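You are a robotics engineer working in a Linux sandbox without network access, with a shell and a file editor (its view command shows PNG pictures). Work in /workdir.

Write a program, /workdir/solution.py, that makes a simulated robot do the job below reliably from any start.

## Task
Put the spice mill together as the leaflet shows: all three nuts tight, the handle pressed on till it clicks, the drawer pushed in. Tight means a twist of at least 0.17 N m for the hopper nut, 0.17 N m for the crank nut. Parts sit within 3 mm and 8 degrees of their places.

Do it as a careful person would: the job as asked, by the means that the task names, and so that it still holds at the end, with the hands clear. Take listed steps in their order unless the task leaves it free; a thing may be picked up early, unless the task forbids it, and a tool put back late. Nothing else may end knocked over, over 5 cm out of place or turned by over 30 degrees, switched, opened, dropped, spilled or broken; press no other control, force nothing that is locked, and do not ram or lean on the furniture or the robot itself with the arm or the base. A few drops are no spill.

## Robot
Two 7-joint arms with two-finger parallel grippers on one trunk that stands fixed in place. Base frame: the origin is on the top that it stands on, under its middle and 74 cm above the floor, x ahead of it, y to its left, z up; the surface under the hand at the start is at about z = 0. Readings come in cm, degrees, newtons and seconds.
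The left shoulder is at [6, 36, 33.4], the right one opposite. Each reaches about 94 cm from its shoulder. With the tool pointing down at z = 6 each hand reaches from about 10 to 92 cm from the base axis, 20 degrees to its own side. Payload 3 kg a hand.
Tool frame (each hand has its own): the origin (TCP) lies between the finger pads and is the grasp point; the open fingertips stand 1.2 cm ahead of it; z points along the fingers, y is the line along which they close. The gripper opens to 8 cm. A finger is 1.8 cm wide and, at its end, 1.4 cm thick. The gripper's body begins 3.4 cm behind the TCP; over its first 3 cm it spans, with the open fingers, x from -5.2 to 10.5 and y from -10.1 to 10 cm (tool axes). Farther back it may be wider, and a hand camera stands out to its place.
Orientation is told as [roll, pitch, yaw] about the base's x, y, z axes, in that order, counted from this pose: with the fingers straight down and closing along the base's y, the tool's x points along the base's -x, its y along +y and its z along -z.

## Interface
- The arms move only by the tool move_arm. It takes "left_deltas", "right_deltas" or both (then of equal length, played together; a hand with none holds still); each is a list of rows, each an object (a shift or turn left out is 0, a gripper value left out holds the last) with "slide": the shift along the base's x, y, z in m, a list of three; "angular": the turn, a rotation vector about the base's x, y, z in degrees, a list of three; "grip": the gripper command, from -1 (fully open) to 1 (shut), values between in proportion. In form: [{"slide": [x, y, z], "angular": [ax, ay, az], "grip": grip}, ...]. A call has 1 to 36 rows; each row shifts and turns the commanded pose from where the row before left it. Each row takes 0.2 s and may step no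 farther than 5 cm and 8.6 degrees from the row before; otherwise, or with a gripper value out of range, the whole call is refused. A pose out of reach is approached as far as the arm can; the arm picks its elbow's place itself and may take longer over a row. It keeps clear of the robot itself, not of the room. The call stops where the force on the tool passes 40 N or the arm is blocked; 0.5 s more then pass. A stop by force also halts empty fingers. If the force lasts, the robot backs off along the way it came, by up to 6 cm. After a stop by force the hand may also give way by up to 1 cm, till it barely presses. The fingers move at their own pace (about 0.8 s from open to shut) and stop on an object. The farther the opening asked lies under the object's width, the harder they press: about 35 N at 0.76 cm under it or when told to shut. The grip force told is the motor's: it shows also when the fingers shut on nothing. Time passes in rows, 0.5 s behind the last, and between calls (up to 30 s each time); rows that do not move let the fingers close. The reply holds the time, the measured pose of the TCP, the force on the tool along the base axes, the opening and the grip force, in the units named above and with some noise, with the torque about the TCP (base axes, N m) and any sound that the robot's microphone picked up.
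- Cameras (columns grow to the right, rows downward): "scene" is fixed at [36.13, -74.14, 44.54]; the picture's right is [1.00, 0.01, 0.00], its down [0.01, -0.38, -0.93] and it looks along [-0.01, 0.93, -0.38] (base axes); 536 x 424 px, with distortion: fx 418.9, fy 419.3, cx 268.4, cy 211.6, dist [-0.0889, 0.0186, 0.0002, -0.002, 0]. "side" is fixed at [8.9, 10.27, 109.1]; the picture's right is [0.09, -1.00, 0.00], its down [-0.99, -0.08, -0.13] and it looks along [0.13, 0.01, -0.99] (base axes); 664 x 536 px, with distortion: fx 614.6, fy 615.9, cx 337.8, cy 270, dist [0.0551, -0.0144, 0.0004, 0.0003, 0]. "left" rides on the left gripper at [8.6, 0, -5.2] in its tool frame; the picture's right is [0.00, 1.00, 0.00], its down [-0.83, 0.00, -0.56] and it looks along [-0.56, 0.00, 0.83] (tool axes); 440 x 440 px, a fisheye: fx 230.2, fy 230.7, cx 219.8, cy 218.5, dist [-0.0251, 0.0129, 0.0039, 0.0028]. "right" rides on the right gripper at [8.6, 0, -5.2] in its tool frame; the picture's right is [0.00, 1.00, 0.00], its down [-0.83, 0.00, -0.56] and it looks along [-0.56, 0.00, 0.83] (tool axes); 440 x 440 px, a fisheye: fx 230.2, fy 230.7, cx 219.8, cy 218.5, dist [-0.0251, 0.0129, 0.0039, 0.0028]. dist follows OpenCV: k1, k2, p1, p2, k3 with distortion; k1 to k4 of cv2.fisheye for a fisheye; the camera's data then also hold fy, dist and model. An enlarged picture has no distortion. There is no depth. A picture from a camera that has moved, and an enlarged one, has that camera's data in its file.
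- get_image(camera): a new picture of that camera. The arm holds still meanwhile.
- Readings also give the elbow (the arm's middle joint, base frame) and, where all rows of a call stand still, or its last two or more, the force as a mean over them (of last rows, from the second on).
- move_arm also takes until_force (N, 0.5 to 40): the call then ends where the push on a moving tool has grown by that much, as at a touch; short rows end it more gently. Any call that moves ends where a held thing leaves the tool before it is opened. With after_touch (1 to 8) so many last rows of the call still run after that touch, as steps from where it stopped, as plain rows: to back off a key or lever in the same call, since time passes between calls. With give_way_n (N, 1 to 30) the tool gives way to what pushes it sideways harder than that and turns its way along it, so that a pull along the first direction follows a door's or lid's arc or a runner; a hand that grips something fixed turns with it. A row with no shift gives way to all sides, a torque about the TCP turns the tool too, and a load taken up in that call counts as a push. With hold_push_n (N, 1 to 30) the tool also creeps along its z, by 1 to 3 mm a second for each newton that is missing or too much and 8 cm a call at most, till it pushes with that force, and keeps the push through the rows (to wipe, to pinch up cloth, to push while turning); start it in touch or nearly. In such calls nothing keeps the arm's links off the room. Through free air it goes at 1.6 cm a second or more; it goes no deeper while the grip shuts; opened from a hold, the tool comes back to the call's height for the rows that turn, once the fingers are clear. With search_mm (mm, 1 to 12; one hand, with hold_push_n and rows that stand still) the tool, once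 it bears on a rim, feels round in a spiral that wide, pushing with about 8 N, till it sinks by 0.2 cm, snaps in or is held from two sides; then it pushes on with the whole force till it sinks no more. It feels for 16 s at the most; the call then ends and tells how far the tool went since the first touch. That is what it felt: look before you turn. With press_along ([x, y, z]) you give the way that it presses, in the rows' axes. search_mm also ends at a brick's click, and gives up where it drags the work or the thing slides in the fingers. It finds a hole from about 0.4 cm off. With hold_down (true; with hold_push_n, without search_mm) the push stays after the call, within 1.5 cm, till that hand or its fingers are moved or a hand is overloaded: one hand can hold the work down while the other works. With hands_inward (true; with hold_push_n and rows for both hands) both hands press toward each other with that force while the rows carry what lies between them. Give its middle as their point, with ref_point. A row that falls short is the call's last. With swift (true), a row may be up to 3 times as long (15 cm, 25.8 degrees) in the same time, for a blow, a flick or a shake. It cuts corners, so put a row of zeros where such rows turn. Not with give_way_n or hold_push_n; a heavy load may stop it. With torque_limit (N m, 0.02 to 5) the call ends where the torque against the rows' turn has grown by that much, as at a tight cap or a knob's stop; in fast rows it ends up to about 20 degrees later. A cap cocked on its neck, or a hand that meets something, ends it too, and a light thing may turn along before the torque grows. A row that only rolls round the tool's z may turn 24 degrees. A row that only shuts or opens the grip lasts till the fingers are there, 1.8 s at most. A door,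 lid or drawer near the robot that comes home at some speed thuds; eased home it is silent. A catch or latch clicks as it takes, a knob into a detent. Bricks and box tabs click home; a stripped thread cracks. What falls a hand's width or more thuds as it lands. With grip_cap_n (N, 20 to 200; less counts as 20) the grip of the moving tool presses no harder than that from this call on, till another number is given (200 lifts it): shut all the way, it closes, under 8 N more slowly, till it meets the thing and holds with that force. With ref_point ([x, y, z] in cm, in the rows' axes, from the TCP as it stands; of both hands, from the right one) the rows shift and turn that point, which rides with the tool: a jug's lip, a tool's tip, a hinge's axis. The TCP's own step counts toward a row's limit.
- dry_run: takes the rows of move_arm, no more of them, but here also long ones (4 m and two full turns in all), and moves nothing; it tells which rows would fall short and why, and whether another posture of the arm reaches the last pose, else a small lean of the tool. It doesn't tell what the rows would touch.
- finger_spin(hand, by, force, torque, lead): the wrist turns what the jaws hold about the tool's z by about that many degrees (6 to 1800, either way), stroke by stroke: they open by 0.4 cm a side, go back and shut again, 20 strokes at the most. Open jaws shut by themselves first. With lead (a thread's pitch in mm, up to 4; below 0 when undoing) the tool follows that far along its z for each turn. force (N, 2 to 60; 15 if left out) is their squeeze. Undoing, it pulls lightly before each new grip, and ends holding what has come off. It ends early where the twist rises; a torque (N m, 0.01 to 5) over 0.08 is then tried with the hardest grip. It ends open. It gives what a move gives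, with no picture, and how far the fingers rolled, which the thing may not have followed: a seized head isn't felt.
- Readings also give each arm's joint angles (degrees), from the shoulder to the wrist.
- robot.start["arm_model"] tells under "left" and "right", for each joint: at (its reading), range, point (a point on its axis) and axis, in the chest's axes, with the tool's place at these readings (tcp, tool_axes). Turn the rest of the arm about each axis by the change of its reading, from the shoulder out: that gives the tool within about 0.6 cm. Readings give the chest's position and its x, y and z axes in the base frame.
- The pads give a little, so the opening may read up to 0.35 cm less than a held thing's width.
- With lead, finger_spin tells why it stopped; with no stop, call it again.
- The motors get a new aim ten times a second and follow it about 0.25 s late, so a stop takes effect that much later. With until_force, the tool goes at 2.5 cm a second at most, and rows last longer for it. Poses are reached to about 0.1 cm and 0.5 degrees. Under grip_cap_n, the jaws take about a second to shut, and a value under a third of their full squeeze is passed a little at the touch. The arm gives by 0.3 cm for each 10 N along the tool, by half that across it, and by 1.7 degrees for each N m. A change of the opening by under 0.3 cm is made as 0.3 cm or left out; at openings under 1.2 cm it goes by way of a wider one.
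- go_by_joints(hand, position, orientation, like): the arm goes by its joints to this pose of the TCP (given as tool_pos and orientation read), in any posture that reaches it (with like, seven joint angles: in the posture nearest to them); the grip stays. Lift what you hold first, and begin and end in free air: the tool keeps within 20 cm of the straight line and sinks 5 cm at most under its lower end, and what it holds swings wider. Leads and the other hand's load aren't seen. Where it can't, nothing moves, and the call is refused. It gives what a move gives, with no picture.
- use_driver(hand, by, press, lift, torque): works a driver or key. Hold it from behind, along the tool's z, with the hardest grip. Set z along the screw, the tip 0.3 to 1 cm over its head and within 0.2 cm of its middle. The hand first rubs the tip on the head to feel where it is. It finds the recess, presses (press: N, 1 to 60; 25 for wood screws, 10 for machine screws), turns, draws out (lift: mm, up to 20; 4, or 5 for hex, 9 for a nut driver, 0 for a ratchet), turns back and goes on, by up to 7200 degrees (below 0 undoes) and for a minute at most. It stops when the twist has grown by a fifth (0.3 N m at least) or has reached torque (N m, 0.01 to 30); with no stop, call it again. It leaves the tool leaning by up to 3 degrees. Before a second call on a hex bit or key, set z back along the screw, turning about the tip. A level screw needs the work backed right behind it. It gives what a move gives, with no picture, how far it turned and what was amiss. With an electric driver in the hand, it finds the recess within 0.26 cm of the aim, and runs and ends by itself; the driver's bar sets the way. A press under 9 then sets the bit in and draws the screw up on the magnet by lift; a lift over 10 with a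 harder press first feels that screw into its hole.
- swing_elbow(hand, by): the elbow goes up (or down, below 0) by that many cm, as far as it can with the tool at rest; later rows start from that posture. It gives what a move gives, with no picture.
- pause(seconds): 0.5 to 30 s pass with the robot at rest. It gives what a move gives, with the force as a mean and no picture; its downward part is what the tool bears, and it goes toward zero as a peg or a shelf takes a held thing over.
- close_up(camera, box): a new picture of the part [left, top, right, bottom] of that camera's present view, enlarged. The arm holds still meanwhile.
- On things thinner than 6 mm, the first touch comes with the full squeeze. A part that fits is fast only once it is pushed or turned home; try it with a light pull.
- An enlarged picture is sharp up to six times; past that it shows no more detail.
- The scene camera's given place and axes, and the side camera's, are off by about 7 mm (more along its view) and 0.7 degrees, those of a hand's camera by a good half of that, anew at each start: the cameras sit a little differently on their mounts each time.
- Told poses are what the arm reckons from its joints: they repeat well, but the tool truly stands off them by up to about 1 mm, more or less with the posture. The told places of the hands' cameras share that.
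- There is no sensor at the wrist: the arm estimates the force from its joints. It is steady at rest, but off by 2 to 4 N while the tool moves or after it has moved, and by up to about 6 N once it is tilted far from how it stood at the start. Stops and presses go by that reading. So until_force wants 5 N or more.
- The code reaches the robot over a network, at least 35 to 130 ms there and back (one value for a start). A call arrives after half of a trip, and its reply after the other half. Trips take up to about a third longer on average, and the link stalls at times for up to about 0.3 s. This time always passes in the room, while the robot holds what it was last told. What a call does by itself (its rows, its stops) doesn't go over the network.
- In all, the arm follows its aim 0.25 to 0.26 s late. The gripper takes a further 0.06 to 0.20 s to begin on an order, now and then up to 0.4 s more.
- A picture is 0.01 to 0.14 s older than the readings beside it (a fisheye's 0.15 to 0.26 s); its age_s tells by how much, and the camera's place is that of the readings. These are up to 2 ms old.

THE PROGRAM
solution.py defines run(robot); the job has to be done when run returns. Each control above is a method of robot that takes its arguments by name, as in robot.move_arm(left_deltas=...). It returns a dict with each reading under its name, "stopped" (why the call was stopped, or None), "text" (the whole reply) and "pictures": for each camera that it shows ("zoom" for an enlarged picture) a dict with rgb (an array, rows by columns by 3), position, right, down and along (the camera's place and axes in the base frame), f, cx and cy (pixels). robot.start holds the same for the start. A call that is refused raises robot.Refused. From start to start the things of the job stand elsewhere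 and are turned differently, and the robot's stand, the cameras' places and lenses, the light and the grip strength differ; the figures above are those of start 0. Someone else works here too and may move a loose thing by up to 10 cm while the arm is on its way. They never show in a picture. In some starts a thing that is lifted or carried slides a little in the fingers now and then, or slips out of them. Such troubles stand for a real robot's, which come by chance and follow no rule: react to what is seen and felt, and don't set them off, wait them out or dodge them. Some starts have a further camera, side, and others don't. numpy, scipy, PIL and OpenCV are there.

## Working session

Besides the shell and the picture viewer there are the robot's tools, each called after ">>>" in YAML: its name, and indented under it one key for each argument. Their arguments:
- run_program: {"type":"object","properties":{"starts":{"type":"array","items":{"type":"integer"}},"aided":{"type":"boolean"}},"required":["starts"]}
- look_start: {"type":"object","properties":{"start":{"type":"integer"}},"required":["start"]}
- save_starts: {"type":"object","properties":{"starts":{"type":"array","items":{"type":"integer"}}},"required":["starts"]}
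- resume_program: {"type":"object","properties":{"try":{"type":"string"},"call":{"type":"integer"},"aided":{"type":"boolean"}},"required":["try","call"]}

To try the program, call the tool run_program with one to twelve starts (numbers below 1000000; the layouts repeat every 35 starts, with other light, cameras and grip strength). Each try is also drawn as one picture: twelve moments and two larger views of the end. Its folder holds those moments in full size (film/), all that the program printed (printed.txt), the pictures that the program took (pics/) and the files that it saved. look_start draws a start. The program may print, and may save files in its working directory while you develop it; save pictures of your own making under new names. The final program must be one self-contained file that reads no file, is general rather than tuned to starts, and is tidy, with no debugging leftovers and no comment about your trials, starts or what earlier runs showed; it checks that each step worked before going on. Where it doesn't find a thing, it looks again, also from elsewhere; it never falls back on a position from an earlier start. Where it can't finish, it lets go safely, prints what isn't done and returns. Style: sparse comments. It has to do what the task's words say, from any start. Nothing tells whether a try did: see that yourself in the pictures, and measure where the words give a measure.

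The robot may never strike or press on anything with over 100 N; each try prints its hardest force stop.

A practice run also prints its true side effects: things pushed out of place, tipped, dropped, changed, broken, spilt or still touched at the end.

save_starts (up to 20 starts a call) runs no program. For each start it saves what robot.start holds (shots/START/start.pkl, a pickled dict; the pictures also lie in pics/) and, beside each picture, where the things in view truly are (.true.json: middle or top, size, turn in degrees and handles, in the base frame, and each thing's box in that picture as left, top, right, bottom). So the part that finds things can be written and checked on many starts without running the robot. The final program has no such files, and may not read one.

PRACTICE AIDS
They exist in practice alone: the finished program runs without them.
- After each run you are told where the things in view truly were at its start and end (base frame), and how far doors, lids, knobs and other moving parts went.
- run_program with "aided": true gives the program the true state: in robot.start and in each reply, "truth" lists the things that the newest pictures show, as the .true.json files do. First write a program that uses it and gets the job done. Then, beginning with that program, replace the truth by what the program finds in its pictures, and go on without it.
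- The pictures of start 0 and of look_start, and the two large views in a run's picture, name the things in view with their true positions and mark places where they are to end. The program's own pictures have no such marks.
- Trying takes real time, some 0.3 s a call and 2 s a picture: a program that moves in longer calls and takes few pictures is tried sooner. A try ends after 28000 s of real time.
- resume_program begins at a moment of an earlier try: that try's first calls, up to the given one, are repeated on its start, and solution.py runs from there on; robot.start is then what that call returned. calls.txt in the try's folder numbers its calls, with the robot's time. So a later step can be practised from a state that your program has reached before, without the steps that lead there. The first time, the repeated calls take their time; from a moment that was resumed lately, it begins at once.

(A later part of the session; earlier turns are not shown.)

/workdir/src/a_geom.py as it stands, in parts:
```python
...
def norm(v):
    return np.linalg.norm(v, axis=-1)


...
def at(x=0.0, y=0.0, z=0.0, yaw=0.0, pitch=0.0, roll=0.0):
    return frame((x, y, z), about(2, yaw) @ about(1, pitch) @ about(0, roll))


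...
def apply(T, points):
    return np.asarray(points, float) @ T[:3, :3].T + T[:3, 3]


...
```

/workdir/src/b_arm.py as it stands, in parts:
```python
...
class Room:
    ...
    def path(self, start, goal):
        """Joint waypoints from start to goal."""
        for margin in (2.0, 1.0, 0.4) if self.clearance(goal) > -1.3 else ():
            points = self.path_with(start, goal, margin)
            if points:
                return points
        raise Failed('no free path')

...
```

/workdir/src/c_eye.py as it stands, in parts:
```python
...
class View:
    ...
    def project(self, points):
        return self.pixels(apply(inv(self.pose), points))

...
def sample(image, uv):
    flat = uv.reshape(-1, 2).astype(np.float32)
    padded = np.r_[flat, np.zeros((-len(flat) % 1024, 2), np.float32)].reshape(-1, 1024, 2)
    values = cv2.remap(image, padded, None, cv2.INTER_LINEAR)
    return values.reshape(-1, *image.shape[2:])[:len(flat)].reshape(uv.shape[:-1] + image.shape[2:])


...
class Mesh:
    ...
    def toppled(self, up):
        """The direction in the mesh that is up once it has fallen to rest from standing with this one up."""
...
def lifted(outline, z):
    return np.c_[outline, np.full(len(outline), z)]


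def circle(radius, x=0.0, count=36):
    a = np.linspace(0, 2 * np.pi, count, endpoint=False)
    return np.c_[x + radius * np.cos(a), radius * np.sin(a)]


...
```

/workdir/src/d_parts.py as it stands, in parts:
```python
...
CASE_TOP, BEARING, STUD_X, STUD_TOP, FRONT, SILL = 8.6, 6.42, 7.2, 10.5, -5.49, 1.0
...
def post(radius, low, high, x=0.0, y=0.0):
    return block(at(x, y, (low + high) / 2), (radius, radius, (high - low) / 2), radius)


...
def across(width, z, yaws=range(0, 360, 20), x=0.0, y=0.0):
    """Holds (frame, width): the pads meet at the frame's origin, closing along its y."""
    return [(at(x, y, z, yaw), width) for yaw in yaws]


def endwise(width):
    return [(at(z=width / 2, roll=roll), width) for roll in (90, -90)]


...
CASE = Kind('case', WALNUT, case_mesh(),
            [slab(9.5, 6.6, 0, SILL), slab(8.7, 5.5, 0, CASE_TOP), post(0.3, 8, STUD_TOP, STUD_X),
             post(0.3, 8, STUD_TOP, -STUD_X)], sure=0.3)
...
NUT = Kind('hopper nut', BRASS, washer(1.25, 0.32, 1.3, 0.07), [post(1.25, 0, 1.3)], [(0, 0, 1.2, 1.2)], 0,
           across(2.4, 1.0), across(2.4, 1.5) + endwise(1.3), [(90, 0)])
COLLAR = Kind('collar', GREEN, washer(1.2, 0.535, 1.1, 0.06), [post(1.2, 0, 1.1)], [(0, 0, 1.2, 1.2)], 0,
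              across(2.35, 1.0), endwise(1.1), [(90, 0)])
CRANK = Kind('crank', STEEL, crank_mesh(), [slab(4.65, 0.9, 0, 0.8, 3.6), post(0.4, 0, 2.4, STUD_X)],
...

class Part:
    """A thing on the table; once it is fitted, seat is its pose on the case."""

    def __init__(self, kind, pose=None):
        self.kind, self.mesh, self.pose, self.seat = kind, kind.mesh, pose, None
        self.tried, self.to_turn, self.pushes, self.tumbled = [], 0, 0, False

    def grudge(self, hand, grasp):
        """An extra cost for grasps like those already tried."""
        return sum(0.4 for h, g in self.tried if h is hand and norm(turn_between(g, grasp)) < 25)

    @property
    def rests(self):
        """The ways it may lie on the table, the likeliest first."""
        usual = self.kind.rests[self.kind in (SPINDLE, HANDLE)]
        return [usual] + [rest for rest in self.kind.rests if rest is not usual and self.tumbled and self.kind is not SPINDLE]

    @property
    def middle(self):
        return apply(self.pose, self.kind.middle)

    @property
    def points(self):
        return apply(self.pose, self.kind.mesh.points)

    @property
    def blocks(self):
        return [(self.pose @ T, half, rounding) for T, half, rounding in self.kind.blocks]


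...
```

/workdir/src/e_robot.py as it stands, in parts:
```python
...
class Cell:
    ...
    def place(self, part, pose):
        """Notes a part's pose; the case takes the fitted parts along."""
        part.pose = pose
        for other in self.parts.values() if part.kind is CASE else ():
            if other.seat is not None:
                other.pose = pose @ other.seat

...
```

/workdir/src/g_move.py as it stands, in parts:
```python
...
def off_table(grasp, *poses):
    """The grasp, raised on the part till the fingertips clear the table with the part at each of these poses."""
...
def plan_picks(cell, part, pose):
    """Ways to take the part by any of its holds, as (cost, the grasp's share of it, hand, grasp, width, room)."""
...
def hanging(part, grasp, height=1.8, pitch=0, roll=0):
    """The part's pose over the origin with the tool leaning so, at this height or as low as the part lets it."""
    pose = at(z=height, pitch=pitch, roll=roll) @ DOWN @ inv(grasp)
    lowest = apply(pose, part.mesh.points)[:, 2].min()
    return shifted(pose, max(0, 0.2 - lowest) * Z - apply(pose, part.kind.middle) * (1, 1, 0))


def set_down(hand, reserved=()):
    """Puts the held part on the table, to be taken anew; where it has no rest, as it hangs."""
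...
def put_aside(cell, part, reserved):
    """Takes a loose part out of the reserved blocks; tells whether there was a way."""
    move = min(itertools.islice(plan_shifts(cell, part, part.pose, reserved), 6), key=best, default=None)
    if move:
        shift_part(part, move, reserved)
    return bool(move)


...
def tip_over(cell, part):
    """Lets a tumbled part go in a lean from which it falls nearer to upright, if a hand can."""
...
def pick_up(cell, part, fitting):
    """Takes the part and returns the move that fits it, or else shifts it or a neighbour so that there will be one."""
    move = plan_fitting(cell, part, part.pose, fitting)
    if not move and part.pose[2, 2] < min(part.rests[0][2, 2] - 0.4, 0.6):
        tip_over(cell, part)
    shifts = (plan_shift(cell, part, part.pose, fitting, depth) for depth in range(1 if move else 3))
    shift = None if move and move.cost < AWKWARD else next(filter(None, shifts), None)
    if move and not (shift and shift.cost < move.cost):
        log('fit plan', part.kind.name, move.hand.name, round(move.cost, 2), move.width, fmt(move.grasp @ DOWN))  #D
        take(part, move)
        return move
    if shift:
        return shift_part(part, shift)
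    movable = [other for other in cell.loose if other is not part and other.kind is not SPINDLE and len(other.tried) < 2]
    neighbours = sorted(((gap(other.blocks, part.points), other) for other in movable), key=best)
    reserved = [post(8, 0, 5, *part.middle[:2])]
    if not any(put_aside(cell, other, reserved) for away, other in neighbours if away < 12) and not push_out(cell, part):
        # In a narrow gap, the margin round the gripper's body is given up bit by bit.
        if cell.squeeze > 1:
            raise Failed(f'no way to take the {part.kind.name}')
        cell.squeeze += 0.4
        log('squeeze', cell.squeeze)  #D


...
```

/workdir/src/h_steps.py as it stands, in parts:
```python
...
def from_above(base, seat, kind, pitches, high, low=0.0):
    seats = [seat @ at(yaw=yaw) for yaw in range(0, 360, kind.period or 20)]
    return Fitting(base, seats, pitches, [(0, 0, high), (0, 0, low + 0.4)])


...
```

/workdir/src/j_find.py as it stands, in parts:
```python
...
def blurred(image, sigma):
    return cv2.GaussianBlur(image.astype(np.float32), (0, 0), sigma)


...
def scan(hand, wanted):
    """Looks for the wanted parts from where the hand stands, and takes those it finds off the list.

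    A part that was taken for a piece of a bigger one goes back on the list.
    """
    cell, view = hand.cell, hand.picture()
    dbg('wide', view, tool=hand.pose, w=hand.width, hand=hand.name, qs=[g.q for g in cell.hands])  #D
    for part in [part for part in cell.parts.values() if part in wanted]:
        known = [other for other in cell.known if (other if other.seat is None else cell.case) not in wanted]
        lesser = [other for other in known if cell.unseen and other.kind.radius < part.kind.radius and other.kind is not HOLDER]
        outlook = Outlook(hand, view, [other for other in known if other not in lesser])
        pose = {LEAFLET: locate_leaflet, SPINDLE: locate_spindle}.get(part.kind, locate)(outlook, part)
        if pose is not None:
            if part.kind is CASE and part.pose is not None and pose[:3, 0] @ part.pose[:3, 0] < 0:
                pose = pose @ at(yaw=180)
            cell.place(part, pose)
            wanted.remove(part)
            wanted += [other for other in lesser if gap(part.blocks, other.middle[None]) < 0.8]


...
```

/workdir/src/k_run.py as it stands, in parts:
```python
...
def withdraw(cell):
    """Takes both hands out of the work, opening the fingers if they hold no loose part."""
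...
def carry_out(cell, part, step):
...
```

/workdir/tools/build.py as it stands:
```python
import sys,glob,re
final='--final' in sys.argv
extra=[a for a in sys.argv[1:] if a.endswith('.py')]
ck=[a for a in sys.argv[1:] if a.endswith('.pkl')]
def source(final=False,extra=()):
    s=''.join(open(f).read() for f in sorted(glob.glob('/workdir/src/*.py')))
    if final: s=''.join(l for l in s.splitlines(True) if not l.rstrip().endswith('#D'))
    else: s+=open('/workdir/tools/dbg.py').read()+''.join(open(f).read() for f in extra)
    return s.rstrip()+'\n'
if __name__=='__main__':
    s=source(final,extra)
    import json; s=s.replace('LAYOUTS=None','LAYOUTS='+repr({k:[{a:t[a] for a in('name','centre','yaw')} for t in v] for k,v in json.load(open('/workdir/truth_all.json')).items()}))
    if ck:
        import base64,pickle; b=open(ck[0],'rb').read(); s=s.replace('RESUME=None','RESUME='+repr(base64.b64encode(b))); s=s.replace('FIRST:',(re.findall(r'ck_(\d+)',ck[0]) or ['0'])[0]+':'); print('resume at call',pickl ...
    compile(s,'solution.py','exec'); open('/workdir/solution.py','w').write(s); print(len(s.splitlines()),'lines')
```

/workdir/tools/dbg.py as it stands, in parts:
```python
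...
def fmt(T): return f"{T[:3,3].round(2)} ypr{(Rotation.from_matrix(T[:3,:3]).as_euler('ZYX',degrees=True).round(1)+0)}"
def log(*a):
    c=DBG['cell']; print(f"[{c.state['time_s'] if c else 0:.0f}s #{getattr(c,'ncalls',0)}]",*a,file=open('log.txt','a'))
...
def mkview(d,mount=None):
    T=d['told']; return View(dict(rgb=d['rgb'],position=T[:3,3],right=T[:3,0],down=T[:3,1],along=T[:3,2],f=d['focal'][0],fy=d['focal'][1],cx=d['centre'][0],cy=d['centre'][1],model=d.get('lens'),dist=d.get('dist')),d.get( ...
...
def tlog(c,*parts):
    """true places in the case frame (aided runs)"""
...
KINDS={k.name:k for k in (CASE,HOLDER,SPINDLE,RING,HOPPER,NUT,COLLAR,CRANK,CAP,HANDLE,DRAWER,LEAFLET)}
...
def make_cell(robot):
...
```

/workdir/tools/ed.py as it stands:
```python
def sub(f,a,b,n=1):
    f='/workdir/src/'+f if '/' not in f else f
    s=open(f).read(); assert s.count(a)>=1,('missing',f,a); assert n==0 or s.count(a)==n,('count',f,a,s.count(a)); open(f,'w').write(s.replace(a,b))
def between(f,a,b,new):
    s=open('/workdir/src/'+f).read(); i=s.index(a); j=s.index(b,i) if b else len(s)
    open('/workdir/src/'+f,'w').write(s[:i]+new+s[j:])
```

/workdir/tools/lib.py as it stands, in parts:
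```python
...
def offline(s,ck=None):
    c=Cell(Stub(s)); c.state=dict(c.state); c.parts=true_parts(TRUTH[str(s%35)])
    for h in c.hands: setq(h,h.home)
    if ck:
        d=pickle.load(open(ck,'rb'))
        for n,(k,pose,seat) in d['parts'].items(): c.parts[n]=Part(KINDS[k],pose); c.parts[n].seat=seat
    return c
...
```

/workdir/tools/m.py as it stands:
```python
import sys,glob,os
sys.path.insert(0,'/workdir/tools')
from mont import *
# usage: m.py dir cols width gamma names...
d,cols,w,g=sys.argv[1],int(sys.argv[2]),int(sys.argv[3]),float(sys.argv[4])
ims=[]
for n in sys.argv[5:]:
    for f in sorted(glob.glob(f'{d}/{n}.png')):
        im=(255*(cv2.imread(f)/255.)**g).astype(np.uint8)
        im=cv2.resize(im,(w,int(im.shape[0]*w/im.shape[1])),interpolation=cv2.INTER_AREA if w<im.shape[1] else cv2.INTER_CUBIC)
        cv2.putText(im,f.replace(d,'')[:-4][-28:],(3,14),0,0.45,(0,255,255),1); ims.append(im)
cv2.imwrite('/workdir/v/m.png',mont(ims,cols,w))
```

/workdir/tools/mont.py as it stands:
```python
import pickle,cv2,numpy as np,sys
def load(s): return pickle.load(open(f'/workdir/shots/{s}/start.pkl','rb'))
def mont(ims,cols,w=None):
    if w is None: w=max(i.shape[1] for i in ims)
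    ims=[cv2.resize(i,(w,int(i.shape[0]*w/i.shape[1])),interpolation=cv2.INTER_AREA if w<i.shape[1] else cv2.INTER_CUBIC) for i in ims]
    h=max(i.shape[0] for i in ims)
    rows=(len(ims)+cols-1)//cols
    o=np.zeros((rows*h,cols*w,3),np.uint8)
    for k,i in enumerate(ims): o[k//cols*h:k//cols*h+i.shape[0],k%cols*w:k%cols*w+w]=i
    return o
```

```bash
cd /workdir/tools; cat > /tmp/e1.py <<'EOF'
from ed import *
sub('j_find.py',"""            if part.kind is CASE and part.pose is not None and pose[:3, 0] @ part.pose[:3, 0] < 0:
                pose = pose @ at(yaw=180)
            cell.place(part, pose)
""","""            axis, twin = TWINS.get(part.kind, (0, np.eye(4)))
            cell.place(part, pose if part.pose is None or pose[:3, axis] @ part.pose[:3, axis] > 0 else pose @ twin)
""")
sub('d_parts.py',"""

class Part:""","""# Parts that look all but the same with one of their axes reversed.
TWINS = {CASE: (0, at(yaw=180)), NUT: (2, at(z=1.3, roll=180)), COLLAR: (2, at(z=1.1, roll=180))}


class Part:""")
EOF
python3 /tmp/e1.py 2>&1 || PYTHONPATH=. python3 /tmp/e1.py; grep -n "TWINS" -B2 -A3 ../src/d_parts.py; cat > x_10.py <<'EOF'
def run(robot):
    cell=make_cell(robot)
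    for name,h,seat in (('collar',1.1,at(z=13.1)),('hopper nut',1.3,at(STUD_X,0,9.1))):
        part=cell.parts[name]; part.pose=part.pose@at(z=h,roll=180)
        fitting=from_above(cell.case,seat,part.kind,(0,20),5)
        def step(cell,part):
            for _ in range(6):
                tlog(cell,part); log('belief',fmt(part.pose))
                move=pick_up(cell,part,fitting)
                if move: return set_down(move.hand)
        try: carry_out(cell,part,step)
        except Failed as why: log('FAILED',why); withdraw(cell)
EOF
cd ..; python3 tools/build.py tools/x_10.py runs/057_start13/ck_4.pkl
```

```text
Traceback (most recent call last):
  File "/tmp/e1.py", line 1, in <module>
    from ed import *
ModuleNotFoundError: No module named 'ed'
165-               [block(SHEET @ at(0, 15.2, -1), (21.5, 15.8, 1.4)), slab(15, 5, 0, 12, y=15)])
166-# Parts that look all but the same with one of their axes reversed.
167:TWINS = {CASE: (0, at(yaw=180)), NUT: (2, at(z=1.3, roll=180)), COLLAR: (2, at(z=1.1, roll=180))}
168-
169-
170-class Part:
resume at call 202
2600 lines
```

>>> resume_program:
  try: "057_start13"
  call: 202
  aided: true

```text
start 13: the program ran to its end; ended at 628 s after 164 calls; force stops 0; side effects: none; picture: runs/059_start13/film.png
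truly, at the start (base frame, cm): spice mill case middle [28.2, 7.7, 5.3], turned 93.0 degrees; burr spindle middle [38.5, 30.0, 6.2], turned -110.0 degrees; burr ring middle [24.5, 24.8, 1.2], turned 80.0 degrees; mill hopper middle [28.3, 45.4, 2.3], turned -13.0 degrees; spindle collar middle [14.8, 19.8, 0.6], turned 57.0 degrees; mill crank middle [46.6, 1.1, 1.2], turned 16.0 degrees; mill drawer middle [35.7, -12.5, 1.9], turned 53.0 degrees; hopper nut middle [11.0, 7.0, 0.7], turned 90.0 degrees; hopper nut middle [39.7, 6.9, 0.7], turned -76.0 degrees; crank nut middle [17.6, -4.8, 1.0], turned 39.0 degrees; crank handle middle [19.3, -11.9, 1.3], turned 19.0 degrees; mill leaflet middle [63.1, 6.2, 13.3], turned -90.0 degrees; spindle holder middle [38.5, 30.0, 0.9], turned -110.0 degrees
truly, at the end (base frame, cm): spice mill case middle [28.2, 7.7, 5.3], turned 93.0 degrees; burr spindle middle [28.2, 7.7, 10.8], turned -88.0 degrees; mill hopper middle [28.2, 7.7, 10.9], turned -87.0 degrees; spindle collar middle [21.4, 20.5, 0.6], turned 17.0 degrees; mill crank middle [46.6, 1.1, 1.2], turned 16.0 degrees; mill drawer middle [35.7, -12.5, 1.9], turned 53.0 degrees; hopper nut middle [27.9, -28.0, 0.7], turned -104.0 degrees; hopper nut middle [39.7, 6.9, 0.7], turned -76.0 degrees; crank nut middle [17.6, -4.8, 1.0], turned 39.0 degrees; crank handle middle [19.3, -11.9, 1.3], turned 19.0 degrees
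trying again: the hopper nut slipped out of the fingers
trying again: the hopper nut had to be tipped over
```

```bash
cd /workdir; cut -c1-190 runs/059_start13/log.txt; ls runs/059_start13 | grep -E "^d.*png" | tr '\n' ' '
```

```text
[0s #0] belief [14.99 20.13  1.1 ] ypr[  -0.9    0.  -180. ]
[0s #0] shift hopper nut right 1.06 [11.37  7.25  1.8 ] ypr[-1.7 30.   0. ] [ 26. -26.   0.] ypr[0. 0. 0.]
[259s #203] layout 13 82.5
[264s #209] sight hopper nut 0.68 [11.24  7.13 -0.  ] ypr[-1.7  0.   0. ] moved [ 0.05 -0.12 -0.  ] ypr[0. 0. 0.]
[272s #214] gripped pos[11.43, 7.09, 1.8] o[-0.1, 29.9, -1.7] F[0.8, 0.3, 0.6] M[-0.26, 0.19, -0.1] w2.4 g30.1
[274s #217] inspect hopper nut 0.67 change [-0.08  0.01  0.08] ypr[0. 0. 0.] err 0.2 tilt 0/0
[279s #222] inspect hopper nut 0.69 change [-0.04 -0.03  0.04] ypr[0. 0. 0.] err 0.3 tilt 0/0
[284s #225] put pos[26.15, -26.0, 1.8] o[-0.1, 29.8, 0.0] F[-0.2, 0.1, -0.2] M[-0.25, 0.17, -0.05] w2.4 g30.1
[287s #228]   TRUE spindle collar rel [12.78 12.75  0.6 ] yaw -36 tilt 0 [0.0, 1.1]
[287s #228] belief [14.99 20.13  1.1 ] ypr[  -0.9    0.  -180. ]
[287s #228] push collar right [11.96 18.38  1.75] ypr[-15.  25.   0.] [16.29 20.88  1.75] ypr[-15.  25.   0.]
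[332s #236] MOVED spindle collar 3.0 [17.9, 19.6, 0.6] 52.0 0 [[38.0, 46.0, 54.0], [16.0, 21.0, 2.0]]
[342s #245] found case 0.77 0.8 True [1.   0.42 1.  ] RIGHT off 0.1 turned 0 [28.  8.]
[351s #252] found collar 0.74 0.8 True [1.   0.89 1.  ] FALSE off 3.2 turned 0 [18. 20.]
[351s #253]   TRUE spindle collar rel [12.42  9.66  0.6 ] yaw -41 tilt 0 [0.0, 1.1]
[351s #253] belief [18.01 19.7   1.1 ] ypr[ -0.4   0.  180. ]
[351s #253] push collar right [14.98 17.95  1.75] ypr[-15.   0.   0.] [19.31 20.45  1.75] ypr[-15.   0.   0.]
[406s #268] found case 0.78 0.8 True [1.   0.42 0.99] RIGHT off 0.1 turned 0 [28.  8.]
[415s #274] found collar 0.74 0.77 True [1.   0.93 1.  ] FALSE off 6.8 turned 0 [22. 21.]
[415s #275]   TRUE spindle collar rel [13.14  6.12  0.6 ] yaw -76 tilt 0 [0.0, 1.1]
[415s #275] belief [21.58 20.61  1.1 ] ypr[   0.7    0.  -180. ]
[415s #275] squeeze 0.4
[415s #276]   TRUE spindle collar rel [13.14  6.12  0.6 ] yaw -76 tilt 0 [0.0, 1.1]
[415s #276] belief [21.58 20.61  1.1 ] ypr[   0.7    0.  -180. ]
[415s #276] squeeze 0.8
[415s #277]   TRUE spindle collar rel [13.14  6.12  0.6 ] yaw -76 tilt 0 [0.0, 1.1]
[415s #277] belief [21.58 20.61  1.1 ] ypr[   0.7    0.  -180. ]
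[415s #277] squeeze 1.2000000000000002
[415s #278]   TRUE hopper nut rel [-33.53   4.16   0.7 ] yaw -1 tilt 0 [0.0, 1.3]
[415s #278] belief [ 26.  -26.    1.3] ypr[  0.   0. 180.]
[415s #278] tip hopper nut left [ 26.64 -26.     1.64] ypr[180. -80. 180.]
[415s #278] shift hopper nut left 0.38 [ 26.18 -26.     1.69] ypr[180. -30.   0.] [ 26.64 -26.     1.64] ypr[180. -80. 180.]
[526s #285] sight hopper nut 0.86 [ 25.68 -26.03   1.3 ] ypr[  0.   0. 180.] moved [-0.32  0.03  0.  ] ypr[0. 0. 0.]
[534s #288] gripped pos[25.88, -26.05, 1.7] o[-0.5, -30.0, -179.8] F[-0.7, -2.2, -0.8] M[0.12, -0.12, 0.0] w2.43 g29.6
[536s #291] inspect hopper nut 0.67 change [-0.19  0.09  0.08] ypr[ 0.3  4.9 -0.3] err 0.2 tilt 0/175
[542s #295] inspect hopper nut 0.71 change [0.06 0.08 0.11] ypr[0. 0. 0.] err 0.2 tilt 75/100
[546s #297] move_arm says ['stopped in row 1 (left hand): the held thing left the tool; the commanded pose is now the measured one']
[546s #297] WIDTH 2.43 0.0
[546s #297] FAILED the hopper nut slipped out of the fingers
[552s #304] found case 0.8 0.81 True [1.   0.42 1.  ] RIGHT off 0.1 turned 0 [28.  8.]
[559s #310] found hopper nut 0.64 0.78 True [1.  0.9 1. ] FALSE off 35.6 turned 90 [ 26. -26.]
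[559s #311]   TRUE hopper nut rel [-33.86   3.48   1.2 ] yaw 178 tilt 90 [-0.3, 2.7]
[559s #311] belief [ 27.3  -26.22   1.25] ypr[-179.4   90.     0. ]
[559s #311] tip hopper nut left [ 26.42 -26.     0.96] ypr[180.  40.   0.]
[559s #311] shift hopper nut left 0.34 [ 26.3  -26.23   1.6 ] ypr[0.6 0.  0. ] [ 26.42 -26.     0.96] ypr[180.  40.   0.]
[571s #318] sight hopper nut 0.67 [ 27.17 -26.35   1.25] ypr[-179.   90.    0.] moved [-0.    0.13  0.13] ypr[ 0.   0.  -0.4]
[581s #325] gripped pos[26.16, -26.44, 1.62] o[-0.2, 0.0, 1.0] F[0.0, 0.3, 0.6] M[-0.14, 0.12, 0.14] w2.37 g29.8
[584s #328] inspect hopper nut 0.72 change [-0.14 -0.08  0.  ] ypr[-0.2  3.3  0. ] err 0.2 tilt 90/87
[586s #331] inspect hopper nut 0.73 change [ 0.04  0.05 -0.01] ypr[0. 0. 0.] err 0.2 tilt 137/40
[591s #334] put pos[25.99, -26.04, 1.94] o[-0.4, 46.7, -0.5] F[-1.2, -2.0, -0.6] M[0.07, -0.21, -0.11] w2.37 g30.7
[594s #336] FAILED the hopper nut had to be tipped over
[599s #342] found case 0.79 0.8 True [1.   0.43 1.  ] RIGHT off 0.1 turned 0 [28.  8.]
[604s #346] found hopper nut 0.65 0.65 True [1.   0.95 1.  ] FALSE off 35.4 turned 0 [ 27. -26.]
[604s #347]   TRUE hopper nut rel [-33.68   3.27   0.7 ] yaw 162 tilt 180 [0.0, 1.3]
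[604s #347] belief [ 26.72 -26.04  -0.  ] ypr[-1.2  0.   0. ]
[604s #347] fit plan hopper nut left 2.54 2.4 [ 0.11 -0.04  1.64] ypr[-20.  20.   0.]
[609s #351] sight hopper nut 0.63 [ 26.8  -26.13  -0.  ] ypr[-1.2  0.   0. ] moved [ 0.09 -0.09 -0.  ] ypr[0. 0. 0.]
[616s #355] gripped pos[26.91, -26.16, 1.63] o[-0.1, 19.8, -21.4] F[0.1, -0.4, 2.3] M[-0.25, -0.15, 0.07] w2.4 g29.8
[618s #358] inspect hopper nut 0.71 change [-0.02 -0.02  0.09] ypr[ 0.  -3.2 -0.2] err 0.1 tilt 180/3
[620s #361] inspect hopper nut 0.73 change [-0.   -0.   -0.04] ypr[0. 0. 0.] err 0.2 tilt 177/0
[625s #364] put pos[28.17, -28.02, 1.69] o[-0.3, 23.3, -20.3] F[0.4, -0.7, 0.0] M[-0.11, -0.09, -0.07] w2.4 g30.2
d001_sight_hopper_nut.png d002_held_hopper_nut.png d003_held_hopper_nut.png d004_wide.png d005_far_case.png d006_wide.png d007_far_collar.png d008_wide.png d009_far_case.png d010_wide.png d011_far_collar.png d012_sight_hopper_nut.png d013_held_hopper_nut.png d014_held_hopper_nut.png d015_wide.png d016_far_case.png d017_wide.png d018_far_hopper_nut.png d019_sight_hopper_nut.png d020_held_hopper_nut.png d021_held_hopper_nut.png d022_wide.png d023_far_case.png d024_wide.png d025_far_hopper_nut.png d026_sight_hopper_nut.png d027_held_hopper_nut.png d028_held_hopper_nut.png 
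```

```bash
cd /workdir/tools; cat > /tmp/t1.py <<'EOF'
import sys; sys.path.insert(0,'/workdir/tools')
from lib import *
c=offline(13,'/workdir/runs/057_start13/ck_4.pkl'); p=c.parts['collar']
for xy in ((15,20),(21.6,20.6),(26,-26)):
    p.pose=at(*xy,1.1,roll=180)
    t=time.time(); picks=plan_picks(c,p,p.pose); print(xy,len(picks),time.time()-t)
    print(sorted({int(round(np.degrees(np.arcsin((p.pose@k[3])[2,0])))) for k in picks}))
    for k in picks[-3:]:
        g=off_table(k[3],p.pose); l=hanging(p,g,1.8,50,0); print(fmt(l),p.mesh.toppled(l[2,:3]).round(2))
EOF
OMP_NUM_THREADS=1 python3 /tmp/t1.py
```

```text
(15, 20) 8 4.4249725341796875
[-10, 10, 20]
[0.35 0.   1.77] ypr[  25.4   37.2 -164. ] [ 0.02  0.01 -1.  ]
[0.48 0.   1.76] ypr[-95.   -8.6 120.4] [-0.01 -0.03 -1.  ]
[0.48 0.   1.76] ypr[-106.1  -25.7  123.7] [-0.01 -0.03 -1.  ]
(21.6, 20.6) 1 4.08043360710144
[-10]
[0.48 0.   1.76] ypr[  85.     8.6 -120.4] [ 0.01  0.03 -1.  ]
(26, -26) 180 3.270698308944702
[-30, -20, -10, 0, 10, 20, 30, 40, 50]
[0.28 0.   1.72] ypr[  22.8   28.  -168.8] [-0.04 -0.01 -1.  ]
[0.28 0.   1.72] ypr[-98.7  -5.  150.4] [ 0.02  0.04 -1.  ]
[0.27 0.   1.72] ypr[-116.6  -14.5  153.4] [ 0.01  0.04 -1.  ]
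```

```bash
cd /workdir/tools; cat > /tmp/e1.py <<'EOF'
from ed import *
sub('g_move.py',"""    if not move and part.pose[2, 2] < min(part.rests[0][2, 2] - 0.4, 0.6):
        tip_over(cell, part)
""","""    reserved = [post(8, 0, 5, *part.middle[:2])]
    if not move and part.pose[2, 2] < min(part.rests[0][2, 2] - 0.4, 0.6):
        tip_over(cell, part)
        if put_aside(cell, part, reserved):
            return None
""")
sub('g_move.py',"""    reserved = [post(8, 0, 5, *part.middle[:2])]
    if not any(""","""    if not any(""")
sub('d_parts.py',"across(2.4, 1.5) + endwise(1.3), [(90, 0)])","across(2.4, 1.5) + endwise(1.3), [(90, 0), (180, 0)])")
sub('d_parts.py',"endwise(1.1), [(90, 0)])","endwise(1.1), [(90, 0), (180, 0)])")
sub('/workdir/tools/x_10.py',",('hopper nut',1.3,at(STUD_X,0,9.1)))",",)")
EOF
PYTHONPATH=. python3 /tmp/e1.py; cd ..; python3 tools/build.py tools/x_10.py runs/057_start13/ck_4.pkl
```

```text
resume at call 202
2602 lines
```

>>> resume_program:
  try: "057_start13"
  call: 202
  aided: true

```text
start 13: the program ran to its end; ended at 411 s after 132 calls; force stops 0; side effects: none; picture: runs/060_start13/film.png
truly, at the start (base frame, cm): spice mill case middle [28.2, 7.7, 5.3], turned 93.0 degrees; burr spindle middle [38.5, 30.0, 6.2], turned -110.0 degrees; burr ring middle [24.5, 24.8, 1.2], turned 80.0 degrees; mill hopper middle [28.3, 45.4, 2.3], turned -13.0 degrees; spindle collar middle [14.8, 19.8, 0.6], turned 57.0 degrees; mill crank middle [46.6, 1.1, 1.2], turned 16.0 degrees; mill drawer middle [35.7, -12.5, 1.9], turned 53.0 degrees; hopper nut middle [11.0, 7.0, 0.7], turned 90.0 degrees; hopper nut middle [39.7, 6.9, 0.7], turned -76.0 degrees; crank nut middle [17.6, -4.8, 1.0], turned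 39.0 degrees; crank handle middle [19.3, -11.9, 1.3], turned 19.0 degrees; mill leaflet middle [63.1, 6.2, 13.3], turned -90.0 degrees; spindle holder middle [38.5, 30.0, 0.9], turned -110.0 degrees
truly, at the end (base frame, cm): spice mill case middle [28.2, 7.7, 5.3], turned 93.0 degrees; burr spindle middle [28.2, 7.7, 10.8], turned -88.0 degrees; mill hopper middle [28.2, 7.7, 10.9], turned -87.0 degrees; spindle collar middle [27.8, 38.0, 0.6], turned -107.0 degrees; mill crank middle [46.6, 1.1, 1.2], turned 16.0 degrees; mill drawer middle [35.7, -12.5, 1.9], turned 53.0 degrees; hopper nut middle [11.0, 7.0, 0.7], turned 90.0 degrees; hopper nut middle [39.7, 6.9, 0.7], turned -76.0 degrees; crank nut middle [17.6, -4.8, 1.0], turned 39.0 degrees; crank handle middle [19.3, -11.9, 1.3], turned 19.0 degrees; spindle holder middle [38.5, 30.0, 0.9], turned -110.0 degrees; mill leaflet middle [63.1, 6.2, 13.3], turned -90.0 degrees
trying again: the collar had to be tipped over
trying again: the collar had to be tipped over
```

```bash
cd /workdir; grep -E "TRUE|belief|tip|shift|FAILED" runs/060_start13/log.txt | cut -c1-170; ls runs/060_start13 | grep -E "^d.*collar.*png" | tr '\n' ' '; python3 tools/m.py runs/060_start13 4 380 0.6 'd*_sight_collar' 'd*_held_collar'
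```

```text
[0s #0] belief [14.99 20.13  1.1 ] ypr[  -0.9    0.  -180. ]
[0s #0] shift collar right 1.31 [15.04 20.11  1.54] ypr[-20.9  10.    0. ] [28.  38.   1.1] ypr[  0.   0. 180.]
[274s #228]   TRUE spindle collar rel [30.27 -1.39  0.6 ] yaw -36 tilt 0 [0.0, 1.1]
[274s #228] belief [28.  38.   1.1] ypr[  0.   0. 180.]
[274s #228] tip collar left [28.   37.47  1.63] ypr[  35.4  -65.2 -128.1]
[274s #228] shift collar left 3.05 [28.25 38.09  1.66] ypr[20. 50.  0.] [28.   37.47  1.63] ypr[  35.4  -65.2 -128.1]
[320s #259] FAILED the collar had to be tipped over
[339s #276]   TRUE spindle collar rel [29.85 -1.66  1.1 ] yaw 90 tilt 90 [-0.5, 2.7]
[339s #276] belief [28.44 37.05  1.2 ] ypr[92.7 90.   0. ]
[339s #276] tip collar left [28.   37.77  0.68] ypr[90. 25.  0.]
[339s #276] shift collar left 2.77 [28.38 38.27  1.7 ] ypr[92.7 40.   0. ] [28.   37.77  0.68] ypr[90. 25.  0.]
[367s #298] FAILED the collar had to be tipped over
[378s #310]   TRUE spindle collar rel [30.47 -1.4   0.6 ] yaw 155 tilt 180 [0.0, 1.1]
[378s #310] belief [28.06 38.16  0.  ] ypr[0. 0. 0.]
d001_sight_collar.png d002_held_collar.png d003_held_collar.png d004_sight_collar.png d005_held_collar.png d006_held_collar.png d010_far_collar.png d011_sight_collar.png d012_held_collar.png d013_held_collar.png d017_far_collar.png d018_sight_collar.png d019_held_collar.png d020_held_collar.png 
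```

View /workdir/v/m.png

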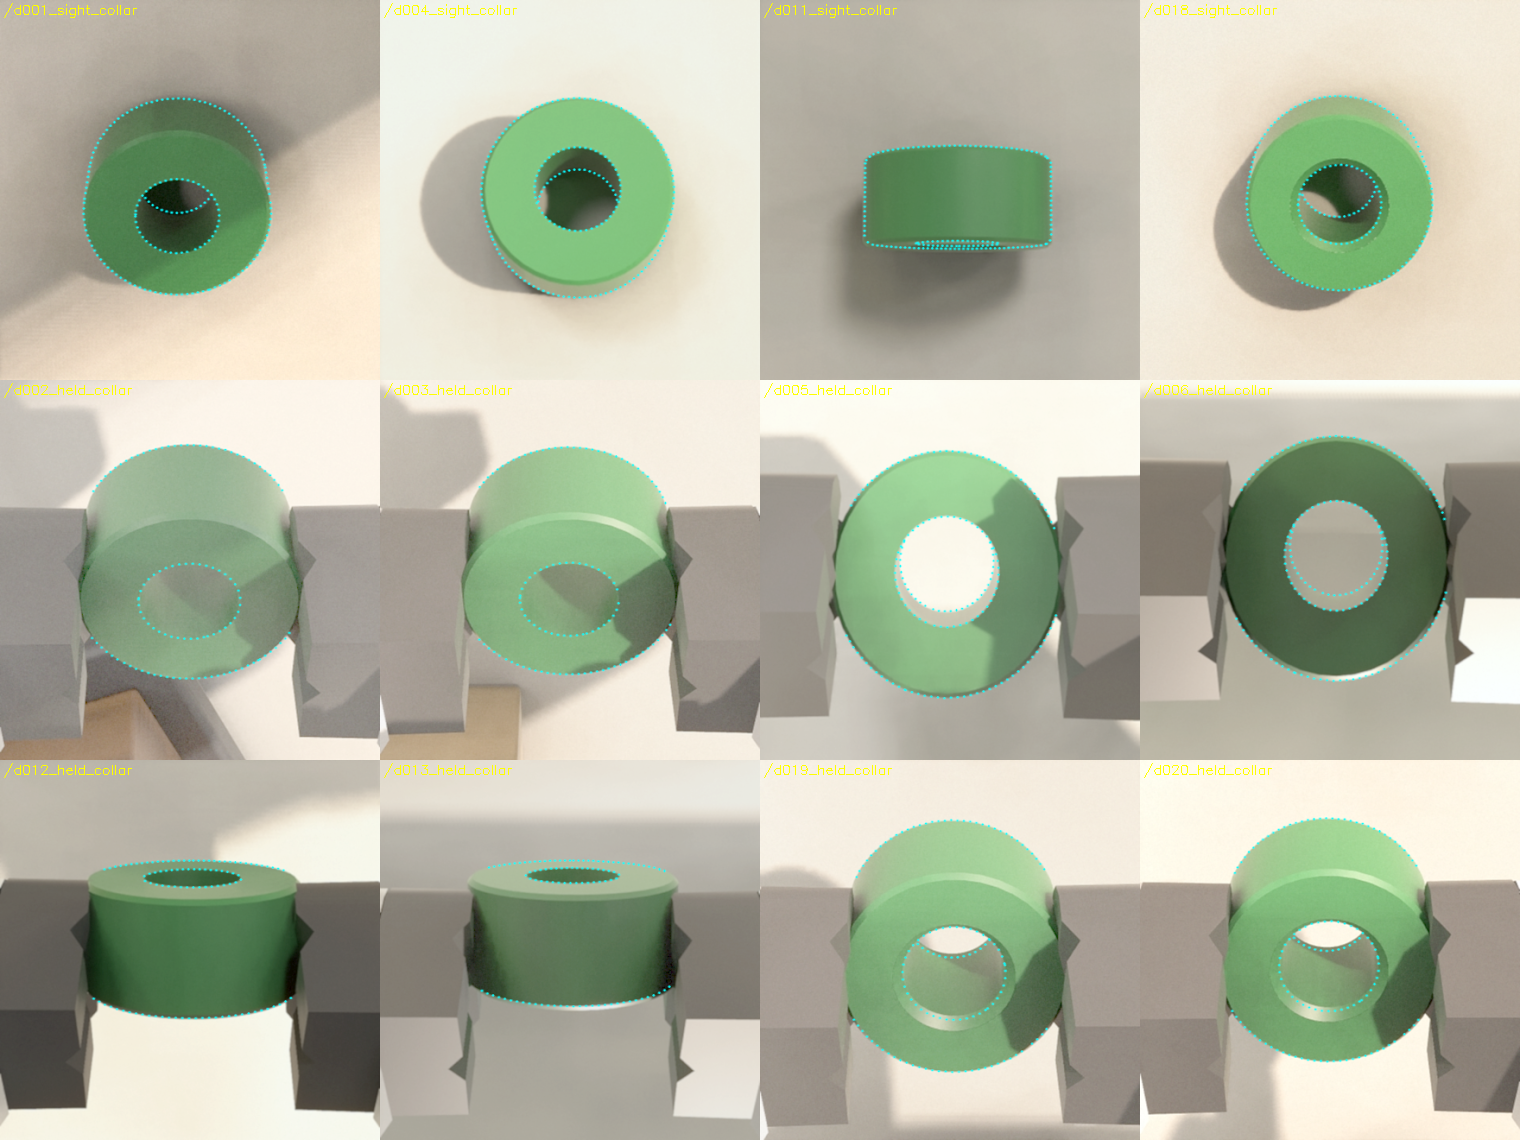

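```bash
cd /workdir/tools; sed -n 1,75p ../src/c_eye.py; ls ../runs/*/d*_sight_{collar,hopper_nut}.pkl | wc -l
```

```text
# ---------------------------------------------------------------- pictures and model fitting

class View:
    """A picture with its camera; mount corrects the camera's told place."""

    def __init__(self, picture, mount=np.eye(4)):
        self.rgb = picture['rgb']
        axes = Rotation.from_matrix(np.c_[picture['right'], picture['down'], picture['along']]).as_matrix()
        self.told, self.mount = frame(picture['position'], axes), mount
        self.focal = np.array([picture['f'], picture.get('fy', picture['f'])])
        self.centre = np.array([picture['cx'], picture['cy']])
        self.lens, self.dist = picture.get('model'), picture.get('dist')
        self.size = np.array(self.rgb.shape[1::-1])
        self.slopes = {}

    @property
    def pose(self):
        return self.told @ self.mount

    def pixels(self, local):
        xy, z = local[..., :2], local[..., 2:]
        if self.lens == 'fisheye':
            r = norm(xy)[..., None] + 1e-9
            t = np.arctan2(r, z)
            xy = xy / r * t * np.polyval([*self.dist[::-1], 1], t * t)
        else:
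            xy = xy / np.maximum(z, 1e-3)
            if self.dist is not None:
                xy = xy * np.polyval([self.dist[1], self.dist[0], 1], np.minimum(norm(xy)[..., None] ** 2, 2))
        return xy * self.focal + self.centre

    def project(self, points):
        return self.pixels(apply(inv(self.pose), points))

    def rays(self, uv):
        """The directions in which these pixels of a fisheye look."""
        xy = (uv - self.centre) / self.focal
        t = norm(xy)[..., None] / np.polyval([*self.dist[::-1], 1], np.minimum(norm(xy)[..., None] ** 2, 1.2))
        return np.concatenate([unit(xy) * np.sin(t), np.cos(t)], -1) @ self.pose[:3, :3].T

    def inside(self, uv, border=3):
        lit = self.lens != 'fisheye' or norm(uv - self.centre) < 0.555 * self.size[0]
        return ((uv > border) & (uv < self.size - 1 - border)).all(-1) & lit

    def slope(self, blur):
        """Colour gradients along the columns and the rows."""
        if blur not in self.slopes:
            image = cv2.GaussianBlur(np.log(self.rgb.astype(np.float32) + 25), (0, 0), blur)
            self.slopes[blur] = [cv2.Sobel(image, cv2.CV_32F, *d, scale=blur * 2.5 / 8) for d in ((1, 0), (0, 1))]
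        return self.slopes[blur]

    def ridges(self, spread):
        """Edge strength for eight directions, shrunk so that a pixel is about this spread; and its scale."""
        shrink = 2 ** int(np.clip(np.log2(spread / 1.2), 0, 3))
        if ('ridges', shrink) not in self.slopes:
            gx, gy = self.slope(1.0 if shrink < 4 else 2.0)
            xx, xy, yy = ((a * b).mean(2) for a, b in ((gx, gx), (gx, gy), (gy, gy)))
            layers = []
            for a in np.arange(8) * np.pi / 8:
                across = np.maximum(xx * np.cos(a) ** 2 + xy * np.sin(2 * a) + yy * np.sin(a) ** 2, 0)
                layer = saturate(np.sqrt(across), 2 * np.sqrt(np.maximum(xx + yy - across, 0))).astype(np.float32)
                layer = cv2.dilate(layer, np.ones((shrink | 1, shrink | 1), np.uint8))[::shrink, ::shrink]
                layers.append(np.pad(cv2.GaussianBlur(layer, (0, 0), 0.8), 1))
            self.slopes['ridges', shrink] = np.array(layers)
        return self.slopes['ridges', shrink], shrink

    def contrast(self, uv, normal, blur):
        """Step in log brightness across and along lines through these pixels."""
        gx, gy = (sample(g, uv) for g in self.slope(blur))
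        nx, ny = normal[..., :1], normal[..., 1:]
        return norm(gx * nx + gy * ny) / 3 ** 0.5, norm(gy * nx - gx * ny) / 3 ** 0.5


def sample(image, uv):
183
```

```bash
cd /workdir/tools; cat > /tmp/t2.py <<'EOF'
import sys; sys.path.insert(0,'/workdir/tools')
from lib import *
def mouth(view,kind,pose,bore):
    radii=np.arange(0.25,-0.12,-0.01)
    top=apply(pose,kind.middle)+kind.middle[2]*Z
    points=top+lifted(circle(1),0)[:,None]*(bore+radii)[:,None]
    light=sample(np.log(blurred(view.rgb,1.0)+25),view.project(points))
    steps=norm(light[:,3:]-light[:,:-3])
    edged=steps>0.03+3*np.median(steps[:,:8])
    ends=np.where(edged.any(1),radii[edged.argmax(1)+2],np.nan)
    pair=ends.reshape(2,-1).mean(0)
    return np.nanquantile(pair,[.25,.5,.75]).round(3),np.isfinite(pair).sum()
res=[]
for f in sorted(glob.glob('/workdir/runs/*/d*_sight_collar.pkl')+glob.glob('/workdir/runs/*/d*_sight_hopper_nut.pkl')):
    d=pickle.load(open(f,'rb')); k=KINDS[d['kind']] if 'kind' in d else None
    if k is None or abs(d['poses'][0][2,2])<.9: continue
    q,n=mouth(mkview(d),k,d['poses'][0],.32 if k is NUT else .535)
    res.append((q[1] if n else -1,f[14:],q,n))
res.sort(key=best)
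print(len(res)); 
for r in res[:6]+res[len(res)//2:][:2]+res[-22:]: print(*r[1:])
EOF
OMP_NUM_THREADS=1 python3 /tmp/t2.py 2>&1 | grep -v -i warn
```

```text
  return _nanquantile_unchecked(
181
051_start12/d070_sight_hopper_nut.pkl [nan nan nan] 0
051_start27/d061_sight_hopper_nut.pkl [nan nan nan] 0
057_start13/d056_sight_hopper_nut.pkl [nan nan nan] 0
057_start28/d070_sight_collar.pkl [nan nan nan] 0
041_start4/d143_sight_hopper_nut.pkl [-0.049 -0.013  0.08 ] 8
040_start20/d072_sight_collar.pkl [0.015 0.015 0.02 ] 18
048_start0/d055_sight_hopper_nut.pkl [0.035 0.035 0.04 ] 18
048_start11/d066_sight_hopper_nut.pkl [0.035 0.035 0.035] 18
059_start13/d001_sight_hopper_nut.pkl [0.04 0.04 0.04] 18
043_start16/d030_sight_hopper_nut.pkl [0.04  0.042 0.045] 18
057_start30/d067_sight_hopper_nut.pkl [0.04  0.042 0.045] 18
043_start3/d066_sight_hopper_nut.pkl [0.045 0.045 0.05 ] 18
043_start4/d060_sight_hopper_nut.pkl [0.04  0.045 0.045] 18
048_start2/d052_sight_hopper_nut.pkl [0.04  0.045 0.052] 18
051_start12/d050_sight_hopper_nut.pkl [0.045 0.045 0.045] 18
051_start12/d065_sight_hopper_nut.pkl [0.045 0.045 0.05 ] 18
051_start33/d045_sight_hopper_nut.pkl [0.04  0.045 0.045] 18
057_start3/d029_sight_hopper_nut.pkl [0.045 0.045 0.045] 18
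057_start3/d061_sight_hopper_nut.pkl [0.04  0.045 0.045] 18
057_start3/d073_sight_hopper_nut.pkl [0.045 0.045 0.049] 18
051_start33/d055_sight_hopper_nut.pkl [0.035 0.047 0.059] 18
059_start13/d012_sight_hopper_nut.pkl [0.045 0.055 0.06 ] 18
057_start13/d059_sight_hopper_nut.pkl [0.11  0.115 0.124] 18
059_start13/d026_sight_hopper_nut.pkl [0.116 0.12  0.125] 18
060_start13/d018_sight_collar.pkl [0.111 0.12  0.12 ] 18
041_start4/d086_sight_hopper_nut.pkl [0.05  0.13  0.145] 13
041_start4/d115_sight_hopper_nut.pkl [0.05 0.13 0.14] 13
041_start4/d203_sight_hopper_nut.pkl [0.124 0.132 0.157] 8
041_start4/d172_sight_hopper_nut.pkl [0.05  0.135 0.15 ] 13
041_start4/d232_sight_hopper_nut.pkl [0.055 0.135 0.14 ] 13
```

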